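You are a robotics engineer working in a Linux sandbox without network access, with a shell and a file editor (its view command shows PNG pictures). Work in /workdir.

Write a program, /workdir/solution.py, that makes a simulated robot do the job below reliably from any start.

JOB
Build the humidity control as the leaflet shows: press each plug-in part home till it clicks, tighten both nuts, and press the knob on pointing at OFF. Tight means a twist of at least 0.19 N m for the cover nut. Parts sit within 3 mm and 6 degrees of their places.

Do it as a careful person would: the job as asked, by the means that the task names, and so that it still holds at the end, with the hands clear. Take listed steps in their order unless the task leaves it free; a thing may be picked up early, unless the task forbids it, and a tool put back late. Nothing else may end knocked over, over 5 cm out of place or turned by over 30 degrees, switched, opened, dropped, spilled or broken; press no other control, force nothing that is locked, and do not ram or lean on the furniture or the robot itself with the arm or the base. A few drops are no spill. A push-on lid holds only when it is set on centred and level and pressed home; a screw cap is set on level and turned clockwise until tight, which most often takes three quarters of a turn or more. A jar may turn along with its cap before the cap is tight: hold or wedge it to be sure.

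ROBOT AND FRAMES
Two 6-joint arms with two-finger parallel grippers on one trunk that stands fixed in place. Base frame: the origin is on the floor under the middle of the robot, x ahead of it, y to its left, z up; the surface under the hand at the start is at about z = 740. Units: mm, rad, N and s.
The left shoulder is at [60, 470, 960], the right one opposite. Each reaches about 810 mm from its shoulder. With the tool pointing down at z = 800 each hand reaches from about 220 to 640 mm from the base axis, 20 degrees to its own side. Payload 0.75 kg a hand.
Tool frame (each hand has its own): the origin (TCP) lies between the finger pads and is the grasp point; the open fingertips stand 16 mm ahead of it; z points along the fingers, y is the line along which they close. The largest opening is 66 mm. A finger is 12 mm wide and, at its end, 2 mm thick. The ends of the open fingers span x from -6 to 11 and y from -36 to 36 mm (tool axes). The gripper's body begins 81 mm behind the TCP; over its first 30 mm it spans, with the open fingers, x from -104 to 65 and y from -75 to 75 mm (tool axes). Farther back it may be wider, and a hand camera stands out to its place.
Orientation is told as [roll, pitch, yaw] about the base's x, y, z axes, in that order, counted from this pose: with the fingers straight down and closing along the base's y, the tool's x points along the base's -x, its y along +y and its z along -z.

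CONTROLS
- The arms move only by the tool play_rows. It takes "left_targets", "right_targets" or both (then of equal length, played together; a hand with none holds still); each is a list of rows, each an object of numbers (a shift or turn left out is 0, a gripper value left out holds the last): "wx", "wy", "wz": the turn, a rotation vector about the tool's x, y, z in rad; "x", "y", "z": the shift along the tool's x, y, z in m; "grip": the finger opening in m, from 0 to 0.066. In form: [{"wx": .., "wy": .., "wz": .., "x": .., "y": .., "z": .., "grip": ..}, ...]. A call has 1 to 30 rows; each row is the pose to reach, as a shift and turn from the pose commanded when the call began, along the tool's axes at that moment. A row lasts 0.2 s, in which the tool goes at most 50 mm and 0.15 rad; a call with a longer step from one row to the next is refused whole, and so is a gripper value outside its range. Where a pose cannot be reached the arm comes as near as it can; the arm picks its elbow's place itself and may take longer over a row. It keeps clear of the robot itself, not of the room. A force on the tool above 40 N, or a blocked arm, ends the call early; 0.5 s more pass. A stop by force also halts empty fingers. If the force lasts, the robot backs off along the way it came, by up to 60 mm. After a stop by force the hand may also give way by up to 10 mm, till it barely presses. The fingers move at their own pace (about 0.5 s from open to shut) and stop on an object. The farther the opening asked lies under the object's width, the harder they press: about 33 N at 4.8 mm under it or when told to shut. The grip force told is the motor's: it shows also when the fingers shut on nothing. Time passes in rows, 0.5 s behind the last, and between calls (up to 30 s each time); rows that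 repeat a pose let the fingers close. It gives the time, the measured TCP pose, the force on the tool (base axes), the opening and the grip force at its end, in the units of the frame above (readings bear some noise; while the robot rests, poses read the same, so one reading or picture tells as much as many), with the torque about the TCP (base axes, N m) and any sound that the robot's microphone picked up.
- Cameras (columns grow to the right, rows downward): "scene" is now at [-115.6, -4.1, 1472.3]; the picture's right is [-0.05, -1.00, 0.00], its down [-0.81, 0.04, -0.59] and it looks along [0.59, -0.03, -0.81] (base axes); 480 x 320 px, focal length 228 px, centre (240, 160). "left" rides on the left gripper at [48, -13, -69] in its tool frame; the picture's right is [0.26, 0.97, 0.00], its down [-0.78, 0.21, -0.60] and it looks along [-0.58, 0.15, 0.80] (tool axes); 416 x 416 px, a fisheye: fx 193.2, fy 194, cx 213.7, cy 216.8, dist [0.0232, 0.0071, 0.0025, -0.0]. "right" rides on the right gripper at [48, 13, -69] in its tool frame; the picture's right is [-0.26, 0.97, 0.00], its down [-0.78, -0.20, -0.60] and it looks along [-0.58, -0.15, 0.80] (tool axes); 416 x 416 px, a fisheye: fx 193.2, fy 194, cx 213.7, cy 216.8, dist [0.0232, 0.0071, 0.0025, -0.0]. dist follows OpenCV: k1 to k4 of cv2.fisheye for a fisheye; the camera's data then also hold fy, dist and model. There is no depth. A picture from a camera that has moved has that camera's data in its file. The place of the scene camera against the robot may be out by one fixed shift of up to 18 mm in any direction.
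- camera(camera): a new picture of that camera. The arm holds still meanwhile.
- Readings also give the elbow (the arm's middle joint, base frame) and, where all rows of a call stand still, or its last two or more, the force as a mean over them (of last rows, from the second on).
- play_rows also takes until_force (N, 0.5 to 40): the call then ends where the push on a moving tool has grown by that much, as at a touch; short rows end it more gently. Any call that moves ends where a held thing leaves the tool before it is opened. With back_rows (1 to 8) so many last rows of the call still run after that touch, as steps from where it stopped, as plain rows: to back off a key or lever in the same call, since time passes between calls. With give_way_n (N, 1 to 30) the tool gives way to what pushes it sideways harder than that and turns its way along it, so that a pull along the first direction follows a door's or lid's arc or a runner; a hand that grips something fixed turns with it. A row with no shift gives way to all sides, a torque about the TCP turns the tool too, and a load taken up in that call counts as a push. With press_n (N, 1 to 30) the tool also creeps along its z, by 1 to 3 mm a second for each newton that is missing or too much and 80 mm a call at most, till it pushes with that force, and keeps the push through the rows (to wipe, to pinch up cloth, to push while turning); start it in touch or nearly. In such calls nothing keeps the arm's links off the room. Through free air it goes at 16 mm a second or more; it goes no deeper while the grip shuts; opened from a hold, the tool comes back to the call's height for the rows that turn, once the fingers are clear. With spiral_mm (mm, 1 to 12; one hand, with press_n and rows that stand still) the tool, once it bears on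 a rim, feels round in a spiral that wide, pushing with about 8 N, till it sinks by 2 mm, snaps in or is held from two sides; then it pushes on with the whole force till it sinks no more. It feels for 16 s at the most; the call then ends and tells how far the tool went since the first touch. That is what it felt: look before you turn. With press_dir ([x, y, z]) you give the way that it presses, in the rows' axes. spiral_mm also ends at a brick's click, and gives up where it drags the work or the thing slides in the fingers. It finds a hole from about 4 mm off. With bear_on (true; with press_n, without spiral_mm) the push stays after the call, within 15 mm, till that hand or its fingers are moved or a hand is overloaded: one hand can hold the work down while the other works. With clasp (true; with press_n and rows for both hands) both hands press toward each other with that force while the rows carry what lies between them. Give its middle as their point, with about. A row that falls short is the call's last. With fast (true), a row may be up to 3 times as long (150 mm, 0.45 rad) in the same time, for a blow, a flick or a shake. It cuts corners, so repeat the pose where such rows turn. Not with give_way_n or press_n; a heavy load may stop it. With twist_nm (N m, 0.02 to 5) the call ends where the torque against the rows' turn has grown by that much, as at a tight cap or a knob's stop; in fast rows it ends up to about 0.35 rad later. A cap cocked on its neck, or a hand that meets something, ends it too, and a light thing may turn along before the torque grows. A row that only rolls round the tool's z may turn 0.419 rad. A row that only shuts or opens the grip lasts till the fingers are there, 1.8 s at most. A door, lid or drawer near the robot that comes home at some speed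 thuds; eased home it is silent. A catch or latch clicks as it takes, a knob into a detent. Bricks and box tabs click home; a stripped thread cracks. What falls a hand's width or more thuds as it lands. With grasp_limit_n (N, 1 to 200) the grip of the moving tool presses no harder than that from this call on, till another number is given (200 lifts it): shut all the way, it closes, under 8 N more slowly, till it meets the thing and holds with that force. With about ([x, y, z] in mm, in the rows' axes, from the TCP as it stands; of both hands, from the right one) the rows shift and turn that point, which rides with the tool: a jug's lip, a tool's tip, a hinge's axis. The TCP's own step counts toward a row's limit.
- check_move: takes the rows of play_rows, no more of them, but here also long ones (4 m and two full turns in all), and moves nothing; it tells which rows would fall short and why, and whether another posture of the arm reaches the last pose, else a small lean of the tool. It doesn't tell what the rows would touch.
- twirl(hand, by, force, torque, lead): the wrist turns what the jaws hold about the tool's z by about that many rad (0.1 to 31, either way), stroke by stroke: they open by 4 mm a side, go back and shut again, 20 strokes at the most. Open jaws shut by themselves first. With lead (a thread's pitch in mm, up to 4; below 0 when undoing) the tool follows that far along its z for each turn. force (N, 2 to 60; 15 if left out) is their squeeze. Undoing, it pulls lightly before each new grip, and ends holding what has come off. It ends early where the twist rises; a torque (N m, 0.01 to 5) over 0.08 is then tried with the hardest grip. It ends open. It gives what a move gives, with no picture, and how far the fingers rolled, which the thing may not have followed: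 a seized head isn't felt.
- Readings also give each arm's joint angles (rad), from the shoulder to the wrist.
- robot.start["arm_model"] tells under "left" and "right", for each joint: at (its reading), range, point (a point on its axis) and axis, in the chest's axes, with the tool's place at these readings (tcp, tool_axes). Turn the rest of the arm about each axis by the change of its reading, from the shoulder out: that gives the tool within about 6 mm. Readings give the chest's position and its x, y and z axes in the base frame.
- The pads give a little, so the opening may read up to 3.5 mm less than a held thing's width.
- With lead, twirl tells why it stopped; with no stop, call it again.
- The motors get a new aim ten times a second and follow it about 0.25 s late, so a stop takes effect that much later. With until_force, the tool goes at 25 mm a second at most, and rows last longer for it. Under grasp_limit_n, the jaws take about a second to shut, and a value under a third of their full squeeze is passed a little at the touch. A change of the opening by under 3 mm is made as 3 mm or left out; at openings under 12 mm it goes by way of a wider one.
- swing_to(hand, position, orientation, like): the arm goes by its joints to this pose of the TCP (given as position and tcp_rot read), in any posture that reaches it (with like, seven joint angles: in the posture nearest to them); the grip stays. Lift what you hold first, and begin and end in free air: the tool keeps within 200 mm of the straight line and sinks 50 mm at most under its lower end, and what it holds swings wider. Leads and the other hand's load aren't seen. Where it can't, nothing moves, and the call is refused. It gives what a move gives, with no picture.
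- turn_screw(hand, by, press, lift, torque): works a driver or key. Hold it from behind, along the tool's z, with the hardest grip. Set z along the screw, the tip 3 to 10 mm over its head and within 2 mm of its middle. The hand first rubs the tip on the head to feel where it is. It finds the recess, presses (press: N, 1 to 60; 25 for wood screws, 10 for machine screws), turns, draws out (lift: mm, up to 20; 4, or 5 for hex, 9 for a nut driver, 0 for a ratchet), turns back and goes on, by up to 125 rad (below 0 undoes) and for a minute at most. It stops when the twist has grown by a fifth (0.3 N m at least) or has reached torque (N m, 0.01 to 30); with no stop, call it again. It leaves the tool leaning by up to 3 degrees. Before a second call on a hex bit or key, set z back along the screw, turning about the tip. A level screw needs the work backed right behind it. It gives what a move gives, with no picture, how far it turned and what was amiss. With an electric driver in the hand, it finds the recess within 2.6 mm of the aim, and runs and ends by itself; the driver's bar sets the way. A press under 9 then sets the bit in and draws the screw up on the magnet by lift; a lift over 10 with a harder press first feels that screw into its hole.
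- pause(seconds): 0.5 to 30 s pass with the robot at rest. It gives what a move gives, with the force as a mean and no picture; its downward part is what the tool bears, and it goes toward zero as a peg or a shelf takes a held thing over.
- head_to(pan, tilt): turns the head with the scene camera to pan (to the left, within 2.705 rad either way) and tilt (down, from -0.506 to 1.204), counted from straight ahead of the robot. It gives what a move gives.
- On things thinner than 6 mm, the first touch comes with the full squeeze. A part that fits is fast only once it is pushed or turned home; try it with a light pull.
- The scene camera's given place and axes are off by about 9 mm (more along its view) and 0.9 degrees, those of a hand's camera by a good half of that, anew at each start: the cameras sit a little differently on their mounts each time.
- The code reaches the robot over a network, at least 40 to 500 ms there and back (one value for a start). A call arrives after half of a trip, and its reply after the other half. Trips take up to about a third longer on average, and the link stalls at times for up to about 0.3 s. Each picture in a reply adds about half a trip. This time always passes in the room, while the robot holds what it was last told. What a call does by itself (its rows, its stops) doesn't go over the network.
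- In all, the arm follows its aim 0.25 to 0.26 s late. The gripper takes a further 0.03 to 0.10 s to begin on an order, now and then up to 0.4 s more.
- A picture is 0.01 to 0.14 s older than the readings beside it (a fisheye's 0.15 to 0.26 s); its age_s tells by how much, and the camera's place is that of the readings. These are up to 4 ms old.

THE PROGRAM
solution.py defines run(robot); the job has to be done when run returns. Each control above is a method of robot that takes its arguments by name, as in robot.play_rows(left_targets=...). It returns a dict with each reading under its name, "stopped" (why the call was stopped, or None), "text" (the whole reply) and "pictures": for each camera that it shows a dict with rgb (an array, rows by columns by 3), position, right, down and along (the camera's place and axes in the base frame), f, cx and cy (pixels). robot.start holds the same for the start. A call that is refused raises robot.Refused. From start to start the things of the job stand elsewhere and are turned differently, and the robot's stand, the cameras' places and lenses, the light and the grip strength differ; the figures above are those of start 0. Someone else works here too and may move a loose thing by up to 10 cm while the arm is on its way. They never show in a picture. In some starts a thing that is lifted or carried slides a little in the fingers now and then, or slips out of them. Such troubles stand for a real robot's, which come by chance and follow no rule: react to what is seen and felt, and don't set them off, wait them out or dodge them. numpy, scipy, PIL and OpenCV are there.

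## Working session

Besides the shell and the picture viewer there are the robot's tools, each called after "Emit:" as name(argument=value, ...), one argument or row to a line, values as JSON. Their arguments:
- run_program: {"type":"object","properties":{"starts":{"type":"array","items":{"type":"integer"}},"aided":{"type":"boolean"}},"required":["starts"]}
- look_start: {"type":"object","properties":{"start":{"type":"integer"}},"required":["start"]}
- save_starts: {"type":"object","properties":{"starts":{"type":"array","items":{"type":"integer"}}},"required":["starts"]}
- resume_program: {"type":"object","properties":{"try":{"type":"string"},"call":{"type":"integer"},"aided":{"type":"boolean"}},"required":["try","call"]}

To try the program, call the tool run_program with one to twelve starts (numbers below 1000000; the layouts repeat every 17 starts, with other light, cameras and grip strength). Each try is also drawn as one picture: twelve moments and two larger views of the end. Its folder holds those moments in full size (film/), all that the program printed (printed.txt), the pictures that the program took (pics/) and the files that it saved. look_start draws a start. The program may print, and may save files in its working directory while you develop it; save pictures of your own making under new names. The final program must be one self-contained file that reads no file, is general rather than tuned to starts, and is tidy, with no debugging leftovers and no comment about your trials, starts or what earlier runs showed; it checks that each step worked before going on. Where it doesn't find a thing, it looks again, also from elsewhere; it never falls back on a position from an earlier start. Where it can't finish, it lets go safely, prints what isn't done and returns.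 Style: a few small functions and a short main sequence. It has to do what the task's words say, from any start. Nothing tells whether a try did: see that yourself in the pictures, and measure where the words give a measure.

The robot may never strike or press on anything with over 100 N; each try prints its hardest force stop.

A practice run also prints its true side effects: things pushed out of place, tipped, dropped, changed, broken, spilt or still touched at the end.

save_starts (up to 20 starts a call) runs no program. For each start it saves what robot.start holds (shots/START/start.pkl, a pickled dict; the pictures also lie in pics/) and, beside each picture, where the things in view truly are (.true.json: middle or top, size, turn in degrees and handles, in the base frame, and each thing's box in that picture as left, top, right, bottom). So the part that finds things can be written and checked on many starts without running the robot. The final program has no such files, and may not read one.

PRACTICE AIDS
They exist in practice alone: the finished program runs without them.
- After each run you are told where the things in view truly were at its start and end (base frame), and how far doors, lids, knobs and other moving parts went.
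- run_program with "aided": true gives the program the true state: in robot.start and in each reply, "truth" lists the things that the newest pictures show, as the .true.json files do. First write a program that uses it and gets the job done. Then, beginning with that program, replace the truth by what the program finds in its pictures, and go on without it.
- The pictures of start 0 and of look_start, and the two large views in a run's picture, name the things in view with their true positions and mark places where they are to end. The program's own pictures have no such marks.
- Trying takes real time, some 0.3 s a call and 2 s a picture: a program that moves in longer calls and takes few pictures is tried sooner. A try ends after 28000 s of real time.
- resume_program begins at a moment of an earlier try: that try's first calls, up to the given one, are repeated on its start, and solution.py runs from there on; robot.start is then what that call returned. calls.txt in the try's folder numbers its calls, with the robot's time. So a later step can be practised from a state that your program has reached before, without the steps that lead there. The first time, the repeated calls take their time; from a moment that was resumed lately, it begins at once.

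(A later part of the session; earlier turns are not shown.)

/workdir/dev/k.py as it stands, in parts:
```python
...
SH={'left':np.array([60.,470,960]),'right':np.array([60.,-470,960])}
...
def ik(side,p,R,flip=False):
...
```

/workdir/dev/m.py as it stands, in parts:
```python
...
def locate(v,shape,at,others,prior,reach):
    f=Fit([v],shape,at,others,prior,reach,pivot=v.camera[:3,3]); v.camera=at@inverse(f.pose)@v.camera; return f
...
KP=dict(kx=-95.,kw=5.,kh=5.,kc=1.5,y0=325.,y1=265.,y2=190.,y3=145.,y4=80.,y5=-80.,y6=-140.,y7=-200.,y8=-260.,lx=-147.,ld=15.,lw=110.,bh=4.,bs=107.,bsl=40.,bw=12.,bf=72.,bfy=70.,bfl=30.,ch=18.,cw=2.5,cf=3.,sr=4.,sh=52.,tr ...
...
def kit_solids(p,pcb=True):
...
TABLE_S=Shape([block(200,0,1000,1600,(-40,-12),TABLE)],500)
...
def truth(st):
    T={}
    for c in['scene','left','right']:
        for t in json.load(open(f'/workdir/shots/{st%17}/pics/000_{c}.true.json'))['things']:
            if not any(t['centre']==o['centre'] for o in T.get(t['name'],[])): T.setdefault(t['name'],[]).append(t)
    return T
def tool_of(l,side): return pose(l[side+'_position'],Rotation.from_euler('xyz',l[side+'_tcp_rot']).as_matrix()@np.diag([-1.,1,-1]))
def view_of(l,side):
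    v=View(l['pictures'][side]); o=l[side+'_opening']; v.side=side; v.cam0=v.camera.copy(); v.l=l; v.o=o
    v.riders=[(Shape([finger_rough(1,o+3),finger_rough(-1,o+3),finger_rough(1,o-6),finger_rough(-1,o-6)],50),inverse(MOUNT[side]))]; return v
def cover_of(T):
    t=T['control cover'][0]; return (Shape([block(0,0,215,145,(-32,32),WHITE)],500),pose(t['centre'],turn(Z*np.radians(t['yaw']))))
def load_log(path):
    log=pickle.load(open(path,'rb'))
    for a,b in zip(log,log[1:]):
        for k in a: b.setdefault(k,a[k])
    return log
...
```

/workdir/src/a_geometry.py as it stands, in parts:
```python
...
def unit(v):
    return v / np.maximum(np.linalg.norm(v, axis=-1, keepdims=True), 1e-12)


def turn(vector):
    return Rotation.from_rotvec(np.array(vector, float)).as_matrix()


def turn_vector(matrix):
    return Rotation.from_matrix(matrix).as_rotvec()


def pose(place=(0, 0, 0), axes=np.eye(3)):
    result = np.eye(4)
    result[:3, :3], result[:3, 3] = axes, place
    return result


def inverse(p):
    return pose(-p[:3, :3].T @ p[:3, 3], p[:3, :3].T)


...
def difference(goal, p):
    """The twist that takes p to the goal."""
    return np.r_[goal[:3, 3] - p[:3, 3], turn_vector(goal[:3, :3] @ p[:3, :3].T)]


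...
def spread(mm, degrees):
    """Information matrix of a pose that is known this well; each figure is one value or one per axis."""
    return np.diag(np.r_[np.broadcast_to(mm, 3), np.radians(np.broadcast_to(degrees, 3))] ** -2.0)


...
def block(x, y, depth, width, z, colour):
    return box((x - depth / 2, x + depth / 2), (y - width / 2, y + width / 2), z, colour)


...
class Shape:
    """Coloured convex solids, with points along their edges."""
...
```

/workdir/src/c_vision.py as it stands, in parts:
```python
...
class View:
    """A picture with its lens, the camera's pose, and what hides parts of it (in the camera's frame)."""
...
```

View /workdir/v/a.png

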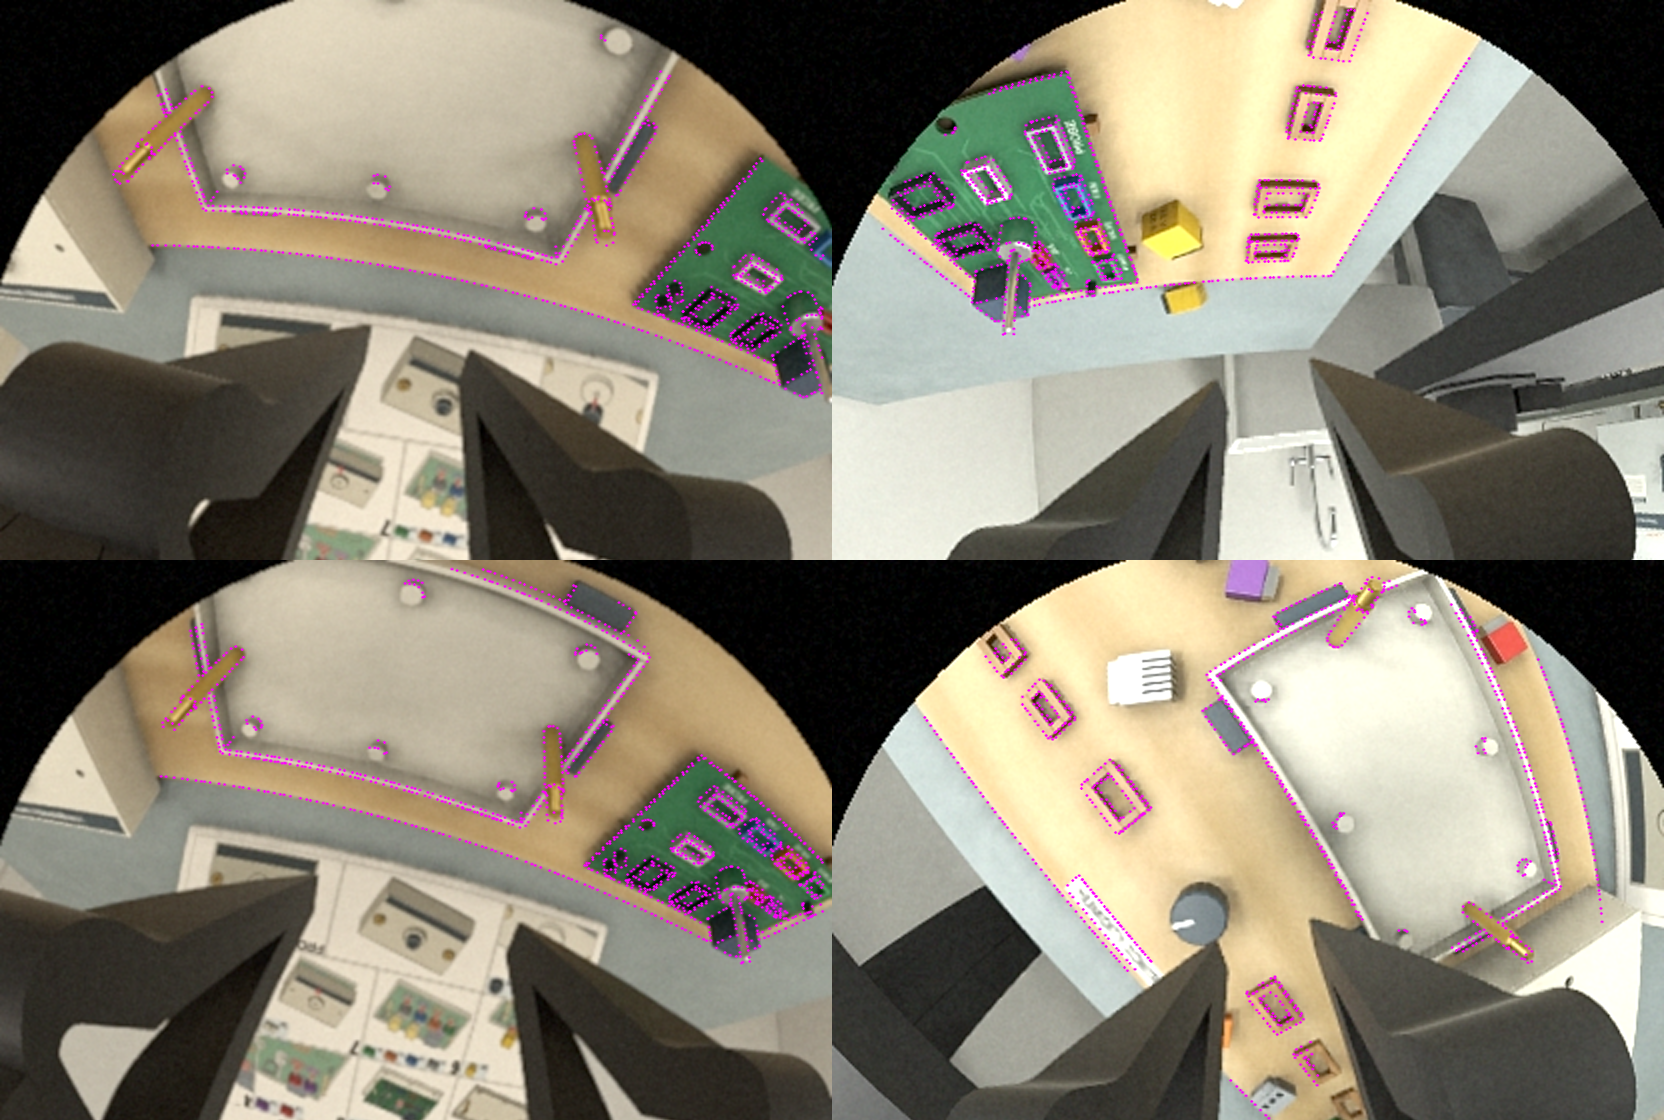

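```bash
cd /workdir/dev; cat >> m.py <<'E'
KP.update(kx=-95,kw=5.2,kh=6,kc=1.7,y2=195,lx=-148.8,ld=12.5,lw=120,bh=5.5,bs=106.3,bsl=39.5,bw=11.8,bf=71.4,bfy=74.5,bfl=27.5,ch=17.3,cw=3.5,cf=4,sr=4.2,sh=53.5,tr=3.2,ph=8,pr=5,pxx=48,pyy=80,cd=130.5)
E
cat > t10.py <<'E'
from m import *
import k as K
np.set_printoptions(precision=2,suppress=True,linewidth=160)
P,cams=pickle.load(open('kit.pkl','rb'))
kit=Shape(kit_solids(KP)); out=[]; i=0
for s in['left','right']:
    M=[]
    for st in list(range(17))+[17,20,34,1000]:
        d=pickle.load(open(f'../shots/{st}/start.pkl','rb')); M.append(inverse(tool_of(d,s))@View(d['pictures'][s]).camera)
    M=np.array(M); print(s,M.mean(0)[:3].round(4).tolist(),M.std(0)[:3,3],turn_vector(M.mean(0)[:3,:3]).round(5).tolist())
for st in [0,4,7,15]:
    T=truth(st); at=pose([*T['control kit board'][0]['centre'][:2],752]); oth=[(TABLE_S,at),cover_of(T)]
    log=load_log(f'../runs/007_start{st}/log.pkl'); prev={}
    for n,l in enumerate(log):
        if l['kind']!='pic': continue
        v=view_of(l,l['side']); v.camera=cams[i]; i+=1
        f=locate(v,kit,at,oth,spread(5,2.5),5)
        out.append(dict(st=st,side=v.side,read=v.cam0,cam=v.camera,info=f.information,score=f.score,count=f.count,q=np.delete(l[v.side+'_joint angles'],2),qc=l['qc'],qprev=log[n-2].get('qc'),F=l[v.side+'_contact_force']))
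pickle.dump(out,open('loc.pkl','wb'))
E
time python t10.py
```

```text
left [[0.2558, -0.7759, -0.5767, 47.763], [0.9667, 0.2053, 0.1526, -12.7305], [-0.0, -0.5965, 0.8026, -69.0812]] [0.43 0.35 0.57] [-0.54357, -0.41843, 1.26446]
right [[-0.2561, -0.7757, -0.5769, 47.652], [0.9667, -0.2055, -0.1527, 12.4847], [-0.0001, -0.5967, 0.8024, -69.7022]] [0.53 0.48 0.17] [-0.44832, -0.58239, 1.75931]
real	0m24.206s
user	0m47.661s
sys	0m0.307s
```

```bash
cd /workdir/dev; cat >> m.py <<'E'
MOUNT={'left':pose([47.85,-12.68,-69.2],turn([-0.54357,-0.41843,1.26446])),'right':pose([47.75,12.6,-69.7],turn([-0.44832,-0.58239,1.75931]))}
E
cat > t11.py <<'E'
from m import *
import k as K
from scipy.optimize import least_squares
np.set_printoptions(precision=1,suppress=True,linewidth=170)
D=pickle.load(open('loc.pkl','rb'))
def chain(side,q):
    s=-1 if side=='left' else 1
    Rb=turn([0,0,s*q[0]]); sh=K.SH[side]
    el=sh+Rb@[K.L1*np.sin(q[1]+K.A0),0,K.L1*np.cos(q[1]+K.A0)]
    Rf=Rb@turn([0,q[1]+q[2],0]); w=el+Rf[:,2]*K.L2
    R4=Rf@turn([0,0,s*q[3]]); R=R4@turn([0,q[4],0])@turn([0,0,s*q[5]])
    ax=np.array([s*Z,Rb[:,1],Rb[:,1],s*Rf[:,2],R4[:,1],s*R[:,2]]); pt=np.array([sh,sh,el,w,w,w])
    T=pose(w+R[:,2]*K.L3,R)
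    masses=[(1,.79,sh+(el-sh)*.89),(2,.32,el+(w-el)*.35),(3,.41,el+(w-el)*.84),(4,.115,w+R[:,2]*47),(5,.84,w+R[:,2]*118)]
    tau=np.array([sum(ax[j]@np.cross(c-pt[j],[0,0,-m*9.81]) for k,m,c in masses if k>=j) for j in range(6)])/1000
    return T,ax,pt,tau
def fit(items,use,verbose=True):
    rows=[];y=[];W=[]
    for d in items:
        side=d['side']; tool=d['read']@inverse(MOUNT[side]); q=K.ik(side,tool[:3,3],tool[:3,:3])
        T,ax,pt,tau=chain(side,q); c=d['read'][:3,3]
        J=np.c_[np.cross(ax,c-pt),ax].T
        Rc=d['read'][:3,:3]
        mount=np.block([[T[:3,:3],np.zeros((3,3))],[np.zeros((3,3)),T[:3,:3]]])
        base=np.block([[np.eye(3),np.cross(np.eye(3),c-K.SH[side]).T],[np.zeros((3,3)),np.eye(3)]])
        sg=np.sign(d['qc']-d['q'])
        ln=np.zeros((6,2)); ln[:3,0]=unit(pt[2]-pt[1]); ln[:3,1]=unit(pt[3]-pt[2])
        cols=dict(off=(J,[.03]*6),mount=(mount,[5]*3+[.01]*3),base=(base,[1,1,1,.003,.003,.003]),comp=(J*tau,[.01,.01,.01,.02,.02,.01]),back=(J*sg,[.005]*6),play=(J*np.tanh(tau/.1),[.005]*6),
            gain=(J*(q-[0,.5,1,0,1.2,0]),[.01]*6),sin=(np.c_[J*np.sin(q),J*np.cos(q)],[.01]*12),ln=(ln,[2,2]))
        rows.append(np.hstack([cols[k][0] for k in use])); sig=np.concatenate([cols[k][1] for k in use]); y.append(difference(d['cam'],d['read']))
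        W.append(np.linalg.inv(np.linalg.inv(d['info']+spread(5,2.5))+np.linalg.inv(spread(.4,.1))))
    w=np.ones(len(y))
    for it in range(6):
        A=np.diag(sig**-2.)+sum(k*J.T@w_@J for J,w_,k in zip(rows,W,w)); x=np.linalg.solve(A,sum(k*J.T@w_@yy for J,w_,yy,k in zip(rows,W,y,w)))
        r=np.array([yy-J@x for J,yy in zip(rows,y)]); chi=np.array([a@b@a for a,b in zip(r,W)]); w=1/(1+chi/20)
    print(items[0]['st'],side[0],len(y),use,'chi',np.median(chi).round(1),'res',1.48*np.median(np.abs(r),0)*[1,1,1,573,573,573])
    if verbose:
        i=0
        for k in use:
            n=len(cols[k][1]); print('    ',k,x[i:i+n]*np.where(np.array(cols[k][1])<.5,1000,1)); i+=n
    return r
if __name__=='__main__':
  for st in[0,4,7,15]:
    for side in['left','right']:
        its=[d for d in D if d['st']==st and d['side']==side and d['score']>.55 and d['count']>250]
        for use in (['off','mount'],['off','mount','comp'],['off','mount','comp','back'],['off','mount','comp','play'],['off','mount','comp','gain'],['off','mount','comp','base','ln']): fit(its,use,False)
E
time python t11.py
```

```text
0 l 36 ['off', 'mount'] chi 16.3 res [2.1 1.3 0.9 2.  4.3 1.2]
0 l 36 ['off', 'mount', 'comp'] chi 10.2 res [1.4 1.6 0.8 2.2 2.4 1.3]
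0 l 36 ['off', 'mount', 'comp', 'back'] chi 9.3 res [1.4 1.5 0.8 2.3 2.4 1.2]
0 l 36 ['off', 'mount', 'comp', 'play'] chi 10.2 res [1.4 1.6 0.8 2.2 2.3 1.3]
0 l 36 ['off', 'mount', 'comp', 'gain'] chi 8.0 res [1.2 1.3 0.8 2.2 2.6 1.4]
0 l 36 ['off', 'mount', 'comp', 'base', 'ln'] chi 2.9 res [0.7 0.6 0.6 1.3 1.3 0.5]
0 r 35 ['off', 'mount'] chi 13.6 res [1.9 1.3 1.  1.9 2.7 2. ]
0 r 35 ['off', 'mount', 'comp'] chi 13.0 res [1.7 1.2 1.2 2.8 3.6 1.5]
0 r 35 ['off', 'mount', 'comp', 'back'] chi 11.8 res [1.6 1.2 1.1 2.4 3.6 1.7]
0 r 35 ['off', 'mount', 'comp', 'play'] chi 13.3 res [1.7 1.2 1.1 3.  3.3 1.7]
0 r 35 ['off', 'mount', 'comp', 'gain'] chi 13.8 res [1.7 1.2 1.  2.3 3.7 1.7]
0 r 35 ['off', 'mount', 'comp', 'base', 'ln'] chi 3.5 res [0.8 0.6 0.7 1.6 2.2 0.9]
4 l 35 ['off', 'mount'] chi 18.6 res [1.3 1.8 1.4 3.5 3.5 0.9]
4 l 35 ['off', 'mount', 'comp'] chi 13.4 res [1.5 1.8 1.1 3.6 2.9 1. ]
4 l 35 ['off', 'mount', 'comp', 'back'] chi 13.3 res [1.3 2.  1.1 3.7 2.9 1.1]
4 l 35 ['off', 'mount', 'comp', 'play'] chi 14.1 res [1.4 1.8 1.1 3.7 3.1 1.1]
4 l 35 ['off', 'mount', 'comp', 'gain'] chi 9.9 res [1.  1.3 1.1 2.9 2.6 1.9]
4 l 35 ['off', 'mount', 'comp', 'base', 'ln'] chi 3.7 res [0.8 0.6 0.5 1.5 2.1 0.6]
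4 r 29 ['off', 'mount'] chi 36.0 res [2.  2.5 1.9 4.3 2.3 2.5]
4 r 29 ['off', 'mount', 'comp'] chi 21.5 res [2.1 2.1 1.6 3.1 2.9 1. ]
4 r 29 ['off', 'mount', 'comp', 'back'] chi 24.8 res [2.  2.  1.4 3.8 3.3 1.3]
4 r 29 ['off', 'mount', 'comp', 'play'] chi 22.1 res [2.2 2.  1.6 3.2 2.6 1.1]
4 r 29 ['off', 'mount', 'comp', 'gain'] chi 13.3 res [1.2 1.3 1.6 2.4 2.9 3.1]
4 r 29 ['off', 'mount', 'comp', 'base', 'ln'] chi 4.3 res [0.7 0.6 0.9 1.5 2.  0.8]
7 l 36 ['off', 'mount'] chi 16.4 res [2.3 1.6 1.5 1.7 4.6 0.8]
7 l 36 ['off', 'mount', 'comp'] chi 16.2 res [1.7 1.4 1.1 1.8 3.7 0.8]
7 l 36 ['off', 'mount', 'comp', 'back'] chi 13.7 res [1.6 1.4 1.1 1.9 3.6 1. ]
7 l 36 ['off', 'mount', 'comp', 'play'] chi 16.1 res [1.7 1.4 1.1 1.8 3.7 0.8]
7 l 36 ['off', 'mount', 'comp', 'gain'] chi 8.5 res [1.2 1.2 1.  1.9 3.2 1.5]
7 l 36 ['off', 'mount', 'comp', 'base', 'ln'] chi 3.3 res [0.9 0.8 0.9 1.2 2.2 0.7]
7 r 28 ['off', 'mount'] chi 5.8 res [0.6 1.  0.9 2.5 2.2 1.2]
7 r 28 ['off', 'mount', 'comp'] chi 5.2 res [0.7 1.  1.  2.2 2.1 1. ]
7 r 28 ['off', 'mount', 'comp', 'back'] chi 4.8 res [0.7 0.8 0.6 2.2 1.8 1.1]
7 r 28 ['off', 'mount', 'comp', 'play'] chi 5.5 res [0.6 1.  1.  2.  2.2 1. ]
7 r 28 ['off', 'mount', 'comp', 'gain'] chi 5.6 res [0.7 1.  1.  2.4 2.  1. ]
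7 r 28 ['off', 'mount', 'comp', 'base', 'ln'] chi 1.7 res [0.6 0.7 0.6 1.3 1.6 0.6]
15 l 29 ['off', 'mount'] chi 32.7 res [3.3 2.8 2.5 2.6 8.1 3.4]
15 l 29 ['off', 'mount', 'comp'] chi 28.4 res [2.6 2.6 1.4 4.5 7.1 2.4]
15 l 29 ['off', 'mount', 'comp', 'back'] chi 23.8 res [2.8 2.8 1.3 4.5 7.  2.6]
15 l 29 ['off', 'mount', 'comp', 'play'] chi 26.8 res [2.6 2.5 1.3 4.1 7.3 2.4]
15 l 29 ['off', 'mount', 'comp', 'gain'] chi 21.9 res [2.1 1.8 1.5 4.4 6.6 2.6]
15 l 29 ['off', 'mount', 'comp', 'base', 'ln'] chi 4.8 res [1.5 1.  0.9 1.7 3.  1.1]
15 r 36 ['off', 'mount'] chi 37.1 res [2.9 2.5 1.6 2.1 9.2 2. ]
15 r 36 ['off', 'mount', 'comp'] chi 31.1 res [2.4 2.5 1.  3.  6.  2.2]
15 r 36 ['off', 'mount', 'comp', 'back'] chi 31.3 res [2.4 2.4 1.  2.6 6.3 1.8]
15 r 36 ['off', 'mount', 'comp', 'play'] chi 31.4 res [2.5 2.4 1.  2.8 6.  2.4]
15 r 36 ['off', 'mount', 'comp', 'gain'] chi 21.3 res [1.9 1.6 0.9 2.2 6.1 1.6]
15 r 36 ['off', 'mount', 'comp', 'base', 'ln'] chi 4.4 res [0.9 0.6 0.6 1.1 1.5 0.8]
real	0m1.564s
user	0m1.676s
sys	0m0.067s
```

```bash
cd /workdir/dev; sed -i 's/base=(base,\[1,1,1,.003,.003,.003\])/base=(base,[5,5,5,.02,.02,.02])/' t11.py; cat > t12.py <<'E'
from t11 import *
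for st in[0,4,7,15]:
    for side in['left','right']:
        its=[d for d in D if d['st']==st and d['side']==side and d['score']>.55 and d['count']>250]
        for use in (['base','mount'],['base','mount','off'],['base','mount','comp']): fit(its,use,False)
        fit(its,['base','mount','off','comp','back'])
E
time python t12.py
```

```text
0 l 36 ['base', 'mount'] chi 57.8 res [1.6 1.2 2.3 6.6 3.6 3.7]
0 l 36 ['base', 'mount', 'off'] chi 2.7 res [0.7 0.6 0.6 1.4 1.4 0.6]
0 l 36 ['base', 'mount', 'comp'] chi 17.2 res [1.1 1.  1.7 3.5 2.8 3.4]
0 l 36 ['base', 'mount', 'off', 'comp', 'back'] chi 2.5 res [0.6 0.6 0.6 1.4 1.4 0.6]
     base [ 5.6  1.  -0.5 -3.2 -0.3  1.2]
     mount [ 5.7  0.3 -5.8 -3.6 -6.6 -1.6]
     off [-2.7 -0.8  6.1 10.  20.2 11.6]
     comp [ 0.  -0.1 -0.2 -0.8 -1.1 -0. ]
     back [-0.  -0.   0.2  0.   0.5  0.1]
0 r 35 ['base', 'mount'] chi 364.8 res [ 3.7  3.3  7.1  9.5  8.  10.7]
0 r 35 ['base', 'mount', 'off'] chi 3.4 res [1.2 0.6 0.7 1.5 2.5 0.7]
0 r 35 ['base', 'mount', 'comp'] chi 347.9 res [ 2.9  4.1  7.6  8.5 11.5 10.6]
0 r 35 ['base', 'mount', 'off', 'comp', 'back'] chi 2.8 res [0.9 0.6 0.7 1.3 1.9 0.6]
     base [-3.1  4.9 -5.  -2.8 11.1  7.4]
     mount [-1.6 -1.  -3.7  1.8  0.7 -4.8]
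     off [ 16.7 -12.3 -15.7 -77.    5.3 -43.9]
     comp [ 0.   0.3  0.7 -0.8 -5.5  0. ]
     back [-0.  -0.  -0.2  0.  -0.1 -0. ]
4 l 35 ['base', 'mount'] chi 101.3 res [2.3 1.5 3.7 3.3 8.6 5.7]
4 l 35 ['base', 'mount', 'off'] chi 3.7 res [0.9 0.5 0.5 1.8 2.3 0.5]
4 l 35 ['base', 'mount', 'comp'] chi 114.8 res [1.4 1.2 3.3 3.2 8.  5.6]
4 l 35 ['base', 'mount', 'off', 'comp', 'back'] chi 3.7 res [0.9 0.5 0.6 1.8 2.2 0.6]
     base [-4.6  2.3 -1.8 -3.3  4.2  3. ]
     mount [-0.5 -3.1  0.2  1.1 -2.6 -8.2]
     off [ -6.7   3.9 -11.8  33.9  -9.4  79.3]
     comp [ 0.  -0.3  0.6 -2.1 -4.  -0. ]
     back [-0.   0.   0.1  0.1 -0.  -0.2]
4 r 29 ['base', 'mount'] chi 849.0 res [ 3.9  4.4 11.   9.8 17.2 12. ]
4 r 29 ['base', 'mount', 'off'] chi 4.8 res [0.6 0.5 1.  1.1 2.4 0.7]
4 r 29 ['base', 'mount', 'comp'] chi 868.5 res [ 3.8  4.4 10.6  8.9 14.1 10.6]
4 r 29 ['base', 'mount', 'off', 'comp', 'back'] chi 3.7 res [0.7 0.5 0.9 1.4 2.3 0.9]
     base [ -6.2  -4.4  -3.5   0.1   8.9 -11. ]
     mount [ 1.9  4.7  0.3 -0.9  2.6  2.5]
     off [-24.8  -9.9 -10.6 116.8 -14.3  30.2]
     comp [ 0.   0.  -0.1 -0.7 -5.7  0. ]
     back [ 0.2 -0.  -0.2 -0.2 -0.4  0.4]
7 l 36 ['base', 'mount'] chi 77.7 res [1.3 1.5 4.4 5.7 7.6 6.5]
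7 l 36 ['base', 'mount', 'off'] chi 3.3 res [1.1 0.6 0.8 1.7 2.2 0.6]
7 l 36 ['base', 'mount', 'comp'] chi 47.8 res [1.7 2.1 1.9 6.  6.3 5.8]
7 l 36 ['base', 'mount', 'off', 'comp', 'back'] chi 2.9 res [1.1 0.7 0.9 1.1 2.3 0.7]
     base [-5.9  1.  -1.6 -2.2 -3.6  1.4]
     mount [-5.2  5.  -2.7 -1.4  7.5  1.4]
     off [ -3.1   4.3  -1.5  14.6 -33.1 -18.7]
     comp [ 0.  -0.3  0.9 -3.9 -5.9 -0. ]
     back [ 0.1 -0.3 -0.  -0.5 -0.2 -0.2]
7 r 28 ['base', 'mount'] chi 49.2 res [1.4 1.1 3.6 4.8 2.7 5.6]
7 r 28 ['base', 'mount', 'off'] chi 2.1 res [0.7 0.5 0.7 1.5 1.7 0.6]
7 r 28 ['base', 'mount', 'comp'] chi 48.2 res [1.4 1.2 3.3 5.6 3.1 5. ]
7 r 28 ['base', 'mount', 'off', 'comp', 'back'] chi 1.5 res [0.5 0.6 0.6 1.3 1.4 0.7]
     base [-0.1 -0.6 -2.7  0.3  7.6 -2.3]
     mount [-0.3  1.8 -0.5  1.5 -0.7 -4.8]
     off [ -5.3  -2.7  -2.8  21.8  17.9 -40.3]
     comp [ 0.   0.3 -3.5 -3.7 -0.1  0. ]
     back [ 0.  -0.2 -0.1 -0.2 -0.1 -0.1]
15 l 29 ['base', 'mount'] chi 139.8 res [2.2 2.4 5.3 9.3 6.9 7.3]
15 l 29 ['base', 'mount', 'off'] chi 4.4 res [1.3 0.6 1.  2.  2.2 1.1]
15 l 29 ['base', 'mount', 'comp'] chi 134.4 res [2.6 2.  3.4 6.5 7.9 7.1]
15 l 29 ['base', 'mount', 'off', 'comp', 'back'] chi 4.1 res [1.3 0.6 0.9 1.6 2.1 0.9]
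     base [ 9.4  1.2 -1.6 -6.4  5.5  3.5]
     mount [-6.7  2.3  4.9 -9.8 -4.2 -0.4]
     off [-7.8 -4.2 -1.3 36.6 42.8  2.7]
     comp [ 0.  -0.3  1.6 -3.5 -5.9  0. ]
     back [ 0.2 -0.3 -0.1  0.6 -0.1 -0.5]
15 r 36 ['base', 'mount'] chi 247.7 res [ 2.2  3.3  5.5 14.   4.7  7.6]
15 r 36 ['base', 'mount', 'off'] chi 3.9 res [0.7 0.6 0.6 1.3 1.6 1.1]
15 r 36 ['base', 'mount', 'comp'] chi 124.5 res [2.8 2.  4.2 9.  7.2 7.5]
15 r 36 ['base', 'mount', 'off', 'comp', 'back'] chi 4.0 res [0.7 0.5 0.5 1.  1.4 0.9]
     base [-8.7  1.  -3.2 -7.7 -0.9  4.1]
     mount [ 4.4 -1.2 -4.5  5.6 -6.2 -4.4]
     off [  9.3  -0.3  -4.8 -36.6 -38.1 -43.5]
     comp [ 0.   0.3 -0.5 -4.1 -3.7 -0. ]
     back [-0.2 -0.1  0.1  0.2  0.   0.1]
real	0m1.137s
user	0m1.288s
sys	0m0.052s
```

```bash
cd /workdir/dev; cat > t13.py <<'E'
from t11 import *
np.set_printoptions(precision=1,suppress=True,linewidth=170)
log=load_log('../runs/007_start4/log.pkl'); side='right'
for l in [l for l in log if l['side']==side and l['kind'] in('step','pause')][:70]:
    T=tool_of(l,side); q=K.ik(side,T[:3,3],T[:3,:3])
    if 'qc' in l: qc=l['qc']
    print(l['time'],l['cmd'][0],np.array(l[side+'_position']),((q-qc)*1000).round(1),l[side+'_contact_force'])
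for st in [0,4,7,15]:
    log=load_log(f'../runs/007_start{st}/log.pkl')
    for side in ['left','right']:
        L=[l for l in log if l['side']==side and 'qc' in l and l['kind']=='move']
        qc=np.array([l['qc'] for l in L]); q=np.array([np.delete(l[side+'_joint angles'],2) for l in L]); tau=np.array([chain(side,a)[3] for a in q])[1:]
        e=(q-qc)[1:]*1000; d=np.diff(qc,axis=0)*1000; q=q[1:]
        out=[]
        for j in range(6):
            m=np.abs(d[:,j])>70
            A=np.c_[np.sign(d[m,j]),np.ones(m.sum())]
            if j in(1,2,4): A=np.c_[np.sign(d[m,j]),np.sign(d[m,j])*np.abs(tau[m,j]),np.ones(m.sum()),tau[m,j]]
            x=np.linalg.lstsq(A,e[m,j],rcond=None)[0]
            out.append(f'{x} {np.std(e[m,j]-A@x):.1f}')
        print(st,side[0],' | '.join(out))
print(tau.min(0),tau.max(0))
E
python t13.py
```

```text
572.2 [542. -60. 880.] [542.  -60.2 882.8] [ 2.2 -1.8 -4.1 -4.7 10.4 -1.3] [-3.0, -5.5, 0.1]
573.1 [544. -60. 880.] [542.7 -59.5 881.4] [ 5.1 -0.3 -1.8 -8.1 10.8  3.1] [-4.8, -5.5, 1.4]
574.0 [546. -60. 880.] [544.6 -59.4 882.1] [ 4.9 -2.4 -0.2 -7.2  9.   2. ] [-5.1, -6.0, 0.8]
574.9 [548. -60. 880.] [546.7 -60.4 881.5] [ 4.  -3.1  3.1 -9.6  8.5  4.5] [-5.0, -5.2, 1.8]
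575.8 [550. -60. 880.] [548.9 -59.7 882.7] [ 4.1 -3.5 -0.4 -6.4  9.1  0.2] [-6.3, -6.3, 0.7]
576.6 [552. -60. 880.] [550.3 -59.1 882.7] [ 5.4 -3.8  0.3 -6.6  8.9  1.5] [-4.2, -6.2, 0.1]
577.5 [554. -60. 880.] [552.5 -59.3 883.2] [ 4.6 -4.8 -0.1 -4.1  8.8 -0.2] [-5.0, -5.7, 0.6]
578.4 [556. -60. 880.] [554.9 -59.3 883.1] [ 3.7 -5.   1.2 -5.3  5.3  0.6] [-4.3, -6.5, 1.1]
579.3 [554. -60. 880.] [555.  -59.3 882.9] [ 0.9  1.  -9.6 -1.6  7.3 -5.8] [-1.8, -2.0, 0.4]
580.2 [552. -60. 880.] [554.6 -59.9 882.2] [ -1.4   5.8 -16.4  -0.6   9.6  -3.6] [1.3, 0.3, 1.1]
581.1 [550. -60. 880.] [552.9 -60.8 878.9] [ -3.1  10.7 -16.    0.7   8.5  -6.9] [2.9, 2.5, -0.2]
581.9 [548. -60. 880.] [550.3 -60.3 876.5] [ -1.5  16.1 -19.4   2.1  11.7  -7.8] [4.2, 4.1, -1.5]
582.8 [546. -60. 880.] [548.2 -61.7 872.9] [ -2.2  20.6 -16.1  -2.1  12.   -2.5] [4.7, 5.5, -0.6]
583.7 [544. -60. 880.] [546.9 -62.1 871.2] [ -4.2  24.6 -19.6   3.1  11.9  -9.4] [4.6, 6.2, -2.3]
584.6 [542. -60. 880.] [543.6 -61.6 868.8] [ -1.2  28.5 -18.8  -0.2  14.2  -5.3] [5.4, 6.6, -1.3]
585.5 [540. -60. 880.] [541.9 -63.  866.6] [ -3.6  30.3 -16.1   1.9  12.5  -8.8] [6.0, 7.4, -1.9]
586.4 [538. -60. 880.] [539.4 -62.7 866.7] [ -2.7  28.4 -11.8  -2.    9.2  -4. ] [5.8, 7.6, -2.9]
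587.2 [536. -60. 880.] [537.  -62.4 866.5] [ -1.4  29.4 -12.9  -2.2  11.6  -1.6] [6.2, 7.2, -2.0]
588.1 [534. -60. 880.] [535.7 -62.5 866.4] [ -3.3  30.3 -15.1   2.1  10.   -8.1] [6.9, 7.6, -1.9]
589.0 [532. -60. 880.] [533.5 -62.8 866.3] [ -2.8  30.6 -15.3   1.4  13.   -6.5] [5.9, 7.2, -4.1]
589.9 [536. -60. 880.] [534.4 -61.  868.8] [ 3.3 20.8 -3.7 -5.   9.2 -0.9] [-0.8, -1.0, -1.5]
590.8 [536. -58. 880.] [535.7 -59.2 871.9] [ 1.3 16.6 -4.9 -5.3  8.1  1.3] [-2.0, -2.4, -1.5]
591.7 [536. -56. 880.] [536.5 -58.9 874.1] [-1.1 10.2  0.7 -8.5  6.8  4.8] [-2.6, -3.5, -0.8]
592.5 [536. -54. 880.] [536.5 -56.8 876.9] [-1.4  4.7  1.7 -5.9  6.8  1.7] [-3.4, -4.3, -0.5]
593.4 [536. -52. 880.] [537.  -54.8 879.9] [-2.1 -0.9  3.6 -7.7  4.9  3.2] [-3.8, -5.8, -0.8]
594.3 [536. -50. 880.] [537.9 -52.8 882.1] [-3.2 -3.4  2.1 -8.2  4.3  2.5] [-4.3, -6.7, 0.5]
595.2 [536. -48. 880.] [538.6 -50.4 882.3] [-4.1 -1.7 -1.8 -6.2  3.7 -2.1] [-3.9, -6.6, -0.5]
596.1 [536. -46. 880.] [538.3 -48.7 882.3] [-3.6 -2.5 -0.3 -7.1  4.9  0.6] [-4.6, -7.2, 1.3]
597.0 [536. -44. 880.] [538.2 -46.2 882.5] [-2.9 -1.5 -2.9 -6.2  6.5 -0.5] [-4.6, -7.1, 0.5]
597.8 [536. -46. 880.] [538.1 -46.1 882.5] [ -0.4   4.7 -14.7  -3.   12.   -4. ] [-2.8, -2.5, 1.3]
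598.7 [536. -48. 880.] [537.1 -46.8 880. ] [  2.4  11.2 -19.9  -1.   15.5  -4.7] [2.7, 3.4, 1.3]
599.6 [536. -50. 880.] [535.6 -48.  876.2] [  4.7  15.9 -17.4  -0.9  13.2  -3.9] [2.8, 4.5, -1.0]
600.6 [536. -52. 880.] [536.4 -50.9 873.2] [  2.4  20.8 -17.5  -0.3  10.6  -7.5] [3.7, 5.8, -0.5]
601.5 [536. -54. 880.] [535.7 -53.7 869.3] [  3.2  26.5 -15.8  -3.1  12.7  -3. ] [5.1, 7.4, -1.4]
602.4 [536. -56. 880.] [534.9 -55.3 866.4] [  4.3  31.1 -16.   -1.3  12.1  -5.4] [5.2, 7.5, -2.4]
603.2 [536. -58. 880.] [534.2 -57.5 866.5] [  5.   28.4 -11.1  -2.7  10.6  -1.3] [6.6, 7.3, -3.0]
604.1 [536. -60. 880.] [534.9 -59.9 865.6] [  3.2  30.8 -13.4  -0.   10.4  -3.6] [5.2, 7.3, -3.5]
605.0 [536. -62. 880.] [534.5 -60.8 865.4] [  5.2  33.3 -17.3   0.7  12.7  -3.6] [5.6, 6.6, -1.6]
605.9 [536. -64. 880.] [534.1 -63.4 865.5] [  5.3  30.  -10.1  -4.7   9.2   1.8] [5.5, 8.2, -2.6]
606.8 [536. -66. 880.] [534.7 -65.4 866.8] [  4.4  29.2 -13.2  -1.7  11.1  -3.1] [5.0, 7.3, -2.2]
607.7 [536. -68. 880.] [535.1 -67.6 866.1] [  4.   31.3 -14.6  -2.6  11.6  -3.1] [5.2, 6.4, -2.4]
608.5 [536. -64. 880.] [535.5 -67.6 867. ] [-1.8 19.3  5.  -6.9  1.4  0.8] [0.1, -0.9, -2.5]
609.4 [536. -64. 882.] [535.6 -67.4 867.8] [ -1.   22.4   4.5 -11.9   1.4   7.7] [2.0, 0.3, -2.7]
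610.3 [536. -64. 884.] [535.  -68.  867.6] [ -1.1  24.3   6.9 -10.3   1.4   5.9] [0.1, 1.6, -4.9]
611.2 [536. -64. 886.] [535.2 -67.9 869.2] [ -1.   26.1   4.9 -10.3   2.6   8. ] [1.7, 2.2, -3.7]
612.1 [536. -64. 888.] [535.1 -67.6 870.6] [-0.8 27.7  3.  -7.6  3.4  3.2] [0.9, 0.6, -2.9]
613.0 [536. -64. 890.] [535.  -67.7 873. ] [-0.5 27.1  2.6 -7.3  5.7  4.1] [0.9, 2.0, -3.2]
613.9 [536. -64. 892.] [535.4 -67.3 875.1] [-0.8 28.3  0.1 -6.2  5.5 -0.5] [-0.4, 0.2, -3.8]
614.7 [536. -64. 894.] [535.4 -67.3 876.7] [-0.8 28.7  0.7 -7.   4.8  0.6] [0.1, 2.0, -3.7]
615.6 [536. -64. 896.] [535.5 -67.5 879.5] [-1.2 25.7  4.5 -9.4  1.7  4.6] [1.7, 1.8, -3.0]
616.5 [536. -64. 894.] [535.6 -67.4 879.9] [-1.2 22.8  1.3 -5.3  5.7 -1.6] [0.3, 1.6, -2.9]
617.4 [536. -64. 892.] [535.9 -66.8 881. ] [-0.6 20.4 -4.3 -2.3 10.8 -4.8] [-0.7, -1.2, -2.0]
618.3 [536. -64. 890.] [536.2 -66.5 881.5] [-0.6 16.8 -5.1 -2.4 11.2 -2.2] [1.3, 2.8, -1.6]
619.1 [536. -64. 888.] [536.3 -66.2 882. ] [-0.1 13.7 -7.3 -1.2 14.  -4.1] [0.5, 0.8, -0.8]
620.0 [536. -64. 886.] [536.7 -65.4 882.7] [-0.1  9.7 -7.5 -2.2 11.2 -3.6] [0.0, -1.1, -0.5]
620.9 [536. -64. 884.] [537.3 -64.7 883.3] [ -0.2   7.5 -11.1  -1.2  11.9  -1.3] [1.4, 1.6, 1.1]
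621.8 [536. -64. 882.] [537.4 -64.7 883. ] [-0.3  4.1 -9.8 -1.9 11.3 -0.7] [2.0, 2.5, -0.1]
622.7 [536. -64. 880.] [537.3 -64.9 881.4] [-0.2  3.  -9.2 -1.6 12.1 -2.5] [1.8, 2.1, 1.2]
623.6 [536. -64. 878.] [537.5 -64.7 881.6] [-0.5 -0.9 -8.7 -1.2 11.3 -3.5] [-0.9, -1.0, 1.3]
624.4 [536. -64. 876.] [537.8 -64.3 881.6] [-0.4 -3.8 -9.  -2.4 10.6 -3.7] [0.5, 1.7, 1.2]
625.3 [536. -64. 874.] [537.7 -64.1 880. ] [-0.2 -4.5 -9.  -1.6 10.5 -5.2] [0.1, -0.7, 2.5]
626.2 [536. -64. 872.] [537.9 -64.1 878.3] [ -0.3  -4.2 -10.7  -0.6  12.   -6. ] [0.1, -1.4, 2.7]
627.1 [536. -64. 876.] [537.9 -64.1 877.8] [-0.4  2.4 -7.  -8.3  4.8  1.5] [-1.0, -1.4, 1.1]
630.7 [536. -64. 901.] [535.5 -66.2 885.1] [ 0.4 28.1 -2.2 -6.9  5.9  0.9] [1.0, 0.9, -3.4]
633.3 [536. -64. 901.] [535.6 -66.  886.3] [ 0.5 26.  -1.6 -8.   5.   2.3] [2.1, 1.1, -3.0]
636.0 [536. -64. 901.] [535.7 -66.1 887.5] [-0.3 22.9 -0.1 -6.1  3.2  0.3] [2.1, 2.4, -2.4]
638.7 [536. -64. 901.] [536.2 -65.8 888.4] [-0.4 23.7 -4.4 -5.1  5.7 -0.9] [2.1, 1.2, -1.7]
641.4 [536. -64. 901.] [536.3 -65.7 889.3] [-0.1 22.4 -4.1 -6.9  5.5  1.3] [1.6, 2.4, -3.0]
644.0 [536. -64. 901.] [536.3 -65.6 890. ] [-0.2 21.3 -4.7 -5.6  6.   0.9] [2.0, 2.5, -1.8]
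0 l [-1.6  1.3] 3.4 | [-8.1 -0.8 -9.3  2.1] 4.3 | [-29.8   5.4  36.2  -9.2] 6.0 | [-3.2  7.6] 6.2 | [-3.9  1.   1.1  6.1] 6.1 | [-3.2 -2.7] 5.7
0 r [-0.9  0.6] 3.2 | [-12.   -0.3  -6.9   2.1] 4.6 | [ 17.9  -6.4 -10.    1.3] 6.8 | [-2.6  9. ] 5.3 | [-5.   3.4  2.   5.9] 4.9 | [-4.  -5.2] 5.7
4 l [-1.2 -0.5] 3.1 | [-7.6 -0.6 -6.1  1.4] 3.4 | [-42.4   9.   15.3  -3.5] 5.8 | [-5.1  7.4] 7.2 | [-3.2  0.8 -1.2  0.8] 5.2 | [-3.8 -4.9] 6.4
4 r [-0.4  0.2] 2.9 | [ -7.5  -0.7 -13.3   2.4] 3.6 | [-16.1   2.5   1.4  -0.7] 9.5 | [-3.5 -1.9] 7.9 | [-5.2 -0.5  0.8 -1.4] 6.7 | [-3.6  0.2] 6.3
7 l [-1.9  2.3] 3.5 | [-11.   -0.4 -18.8   3.4] 4.9 | [-3.7 -0.6 14.7 -5.1] 8.7 | [-5.   1.1] 6.1 | [-5.9  9.5  4.3  6. ] 6.3 | [-4.4 -0.2] 6.4
7 r [ 0.1 -0.4] 2.9 | [-10.6  -0.3  -7.    1.6] 5.2 | [-8.   0.6 17.  -4.5] 7.5 | [-3.6  8.3] 7.6 | [-4.6  1.5  0.6  6.3] 6.1 | [-3.8 -3.7] 5.8
15 l [-0.2 -1.4] 2.6 | [-5.9 -0.9 -1.8  1.1] 3.9 | [-18.8   3.1  -3.8   1.9] 5.3 | [-6.9 12.7] 7.4 | [-4.5  1.6 -4.9  1.4] 5.2 | [-4.8 -8.2] 7.1
15 r [-0.5  0. ] 3.0 | [-14.7   0.2  -9.9   2.1] 4.2 | [-40.1   8.5  28.7  -7.3] 9.8 | [-3.5  2.8] 6.6 | [-7.3  6.9  1.8  6.4] 5.7 | [-5.  -1.4] 6.2
[ 0.   1.7  2.3 -0.7 -0.6 -0. ] [ 0.  11.6  4.7  0.6  0.5  0. ]
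```

```bash
cd /workdir/dev; cat > t13.py <<'E'
from t11 import *
np.set_printoptions(precision=1,suppress=True,linewidth=170)
log=load_log('../runs/007_start4/log.pkl'); side='right'
L=[l for l in log if l['side']==side and l['kind'] in('step','pause')]
for l in L[:22]+L[-8:]:
    T=tool_of(l,side); q=K.ik(side,T[:3,3],T[:3,:3]); qr=np.delete(l[side+'_joint angles'],2)
    if 'qc' in l: qc=l['qc']
    print(l['time'],((qr-qc)*1000).round(),((q-qr)*1000).round(),(qr*1000).astype(int),np.array(l[side+'_tcp_rot'])*1000)
print()
for l in [l for l in log if l['side']==side and l['kind']=='pic'][:14]:
    i=[id(a) for a in log].index(id(l)); qr=np.delete(l[side+'_joint angles'],2); v=View(l['pictures'][side]); T=v.camera@inverse(MOUNT[side])
    print(((qr-l['qc'])*1000).round(),((l['qc']-log[i-2]['qc'])*1000).round(),((K.ik(side,T[:3,3],T[:3,:3])-qr)*1000).round(),log[i-1]['time']-log[i-2]['time'])
E
python t13.py
```

```text
572.2 [ 3. -1. -4. -4. 11. -2.] [-0. -1.  0. -1. -1.  1.] [ 883  780 1168 -864  829 1370] [  -9. -805.    4.]
573.1 [ 6. -1. -2. -5. 10. -0.] [-0.  0.  0. -3.  0.  3.] [ 883  785 1161 -862  829 1365] [ -12. -805.    7.]
574.0 [ 5. -1. -0. -6. 10.  2.] [-1. -1. -0. -1. -1.  0.] [ 880  789 1154 -859  829 1360] [ -10. -805.    7.]
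574.9 [ 4. -3.  2. -6. 11.  2.] [-0.  0.  1. -4. -2.  3.] [ 876  792 1147 -855  831 1353] [ -12. -805.    7.]
575.8 [ 4. -2. -2. -5. 10. -2.] [-0. -1.  1. -2. -1.  3.] [ 873  798 1134 -850  831 1342] [ -10. -805.    7.]
576.6 [ 5. -4.  1. -6.  9. -0.] [ 0.  0. -1. -0.  0.  2.] [ 871  801 1127 -848  831 1337] [  -9. -805.    7.]
577.5 [ 4. -5.  2. -5.  8. -0.] [ 1.  0. -2.  1.  1.  0.] [ 867  805 1119 -843  831 1330] [  -7. -804.    5.]
578.4 [ 4. -5.  1. -6.  7. -0.] [ 0. -0.  0.  1. -1.  1.] [ 864  810 1108 -840  831 1323] [  -5. -805.    5.]
579.3 [  1.   2. -10.  -2.  10.  -7.] [ 0. -1.  0.  0. -2.  2.] [ 864  812 1107 -840  833 1323] [  -5. -805.    4.]
580.2 [ -2.   7. -18.   2.   9.  -7.] [ 1. -1.  2. -2.  1.  4.] [ 864  812 1108 -840  831 1330] [  -2. -805.   -4.]
581.1 [ -3.  12. -17.   2.  10.  -9.] [-0. -1.  1. -2. -1.  2.] [ 866  812 1119 -843  831 1335] [  -9. -801.    2.]
581.9 [ -3.  15. -18.   3.  11.  -9.] [ 1.  1. -2. -1.  1.  2.] [ 869  810 1127 -846  831 1342] [ -14. -798.    5.]
582.8 [ -2.  20. -16.   1.  12.  -5.] [-1.  1.  0. -3.  0.  3.] [ 873  810 1138 -852  831 1353] [ -21. -796.    7.]
583.7 [ -3.  24. -18.   4.  12.  -9.] [-1.  0. -1. -0. -1. -0.] [ 874  810 1145 -853  831 1356] [ -24. -792.   10.]
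584.6 [ -2.  27. -18.   1.  13.  -7.] [ 1.  1. -1. -1.  1.  2.] [ 878  808 1154 -859  831 1365] [ -30. -791.   14.]
585.5 [ -3.  30. -15.   2.  12.  -9.] [-0.  1. -1.  0.  1. -0.] [ 880  806 1166 -862  829 1370] [ -35. -787.   18.]
586.4 [ -3.  29. -14.   0.  11.  -7.] [ 0. -1.  2. -2. -1.  3.] [ 883  801 1176 -867  827 1379] [ -33. -789.   18.]
587.2 [ -2.  29. -13.  -0.  11.  -4.] [ 1.  1.  1. -2.  0.  3.] [ 887  796 1185 -871  827 1388] [ -33. -789.   16.]
588.1 [ -4.  31. -17.   1.  12.  -8.] [ 1. -1.  2.  1. -2. -0.] [ 888  794 1190 -873  827 1391] [ -33. -787.   18.]
589.0 [ -3.  31. -14.   2.  11.  -6.] [ 0. -0. -1. -0.  2. -1.] [ 892  789 1201 -876  826 1400] [ -35. -787.   17.]
589.9 [ 3. 22. -4. -3. 11. -3.] [ 0. -1.  1. -2. -2.  2.] [ 892  789 1194 -874  827 1389] [ -33. -791.   23.]
590.8 [ 1. 16. -5. -6.  6.  0.] [ 1.  0. -0.  0.  2.  1.] [ 892  789 1183 -873  827 1389] [ -24. -795.   14.]
626.2 [ -1.  -4. -10.   1.  11.  -8.] [ 1.  0. -1. -1.  1.  2.] [ 883  764 1215 -890  806 1410] [  -2. -808.   -3.]
627.1 [-1.  4. -7. -6.  6. -2.] [ 1. -1.  0. -2. -1.  3.] [ 883  766 1215 -890  806 1407] [  -5. -808.    2.]
630.7 [ 1. 28. -2. -5.  5. -1.] [-0.  0. -1. -2.  1.  2.] [ 885  754 1199 -848  843 1347] [ -39. -787.   26.]
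633.3 [ 1. 26. -2. -5.  5. -1.] [-0.  0.  0. -3. -0.  4.] [ 885  752 1199 -848  843 1347] [ -36. -789.   24.]
636.0 [ 1. 24. -4. -5.  5. -1.] [-1. -1.  4. -1. -2.  2.] [ 885  750 1197 -848  843 1347] [ -33. -789.   23.]
638.7 [ 1. 24. -4. -5.  5. -1.] [-1. -0. -1.  0.  1.  0.] [ 885  750 1197 -848  843 1347] [ -32. -790.   21.]
641.4 [ 1. 23. -5. -5.  5. -1.] [-1. -1.  1. -2.  0.  3.] [ 885  749 1196 -848  843 1347] [ -30. -792.   19.]
644.0 [ 1. 21. -5. -5.  7. -1.] [-1.  0. -0. -0. -1.  2.] [ 885  747 1196 -848  845 1347] [ -28. -792.   17.]

[  2.  -7.  -5. -10.   7.   0.] [  0.  30.  29. -12. -55.  23.] [-2.  1.  2. -2. -2.  2.] 1.1000000000000227
[-4. -3. -5.  1.  6. -2.] [  0.   8.   8.  -7. -11.  13.] [-0. -0.  1. -3. -2.  2.] 1.099999999999966
[-1. 18.  4.  8.  0. -6.] [  0. -11. -18.  -5.  28.   9.] [-0.  0. -1.  1. -1. -1.] 1.099999999999966
[ 1. -5. -8. -9.  2.  8.] [0. 0. 0. 0. 0. 0.] [-1. -1.  1. -1. -1.  0.] 1.1000000000000227
[-4.  6.  1.  1. -0. -0.] [  0.  -9. -18.  -0.  27.   0.] [-1. -1.  2. -1. -3. -0.] 1.1000000000000227
[-1. 22. -7. -3.  8.  1.] [0. 0. 0. 0. 0. 0.] [-3. -0.  0. -1. -1. -0.] 1.0
[ 1.  2.  6. -3. -4. -1.] [  0. -10. -17.  -5.  25.  10.] [-2. -0. -1. -1.  1. -0.] 1.1000000000000227
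[ -4.  -6. -14.   3.   5.  -5.] [   0.  125.   58.   -2. -180.   36.] [-2. -0. -1. -3. -0.  1.] 1.3000000000000114
[ -3.  -8.  -4.   9.   4. -11.] [   0.  124.   63.   83. -151. -139.] [-2.  2.  0.  3. -1. -5.] 1.2000000000000455
[ -3.  -8.  14.  12.   3. -16.] [0. 0. 0. 0. 0. 0.] [-1.  2. -3.  2. -1. -2.] 1.0
[-2. 11.  7.  2. -8.  1.] [  0. -23. -15.  -0.  39.   0.] [-1.  1. -2. -1. -2.  0.] 1.1000000000000227
[  1.   4. -28. -17.  21.   4.] [   0.   53.  180.    3. -232.  -23.] [-1. -2.  3. -0. -3. -0.] 1.5
[  8.  10. -11. -13.   8.  12.] [0. 0. 0. 0. 0. 0.] [-3. -0.  1.  2. -2. -3.] 1.0
[ -6. -10.  -4.   7.  -9.  -2.] [0. 0. 0. 0. 0. 0.] [-2.  1.  0. -4. -3.  3.] 1.099999999999966
```

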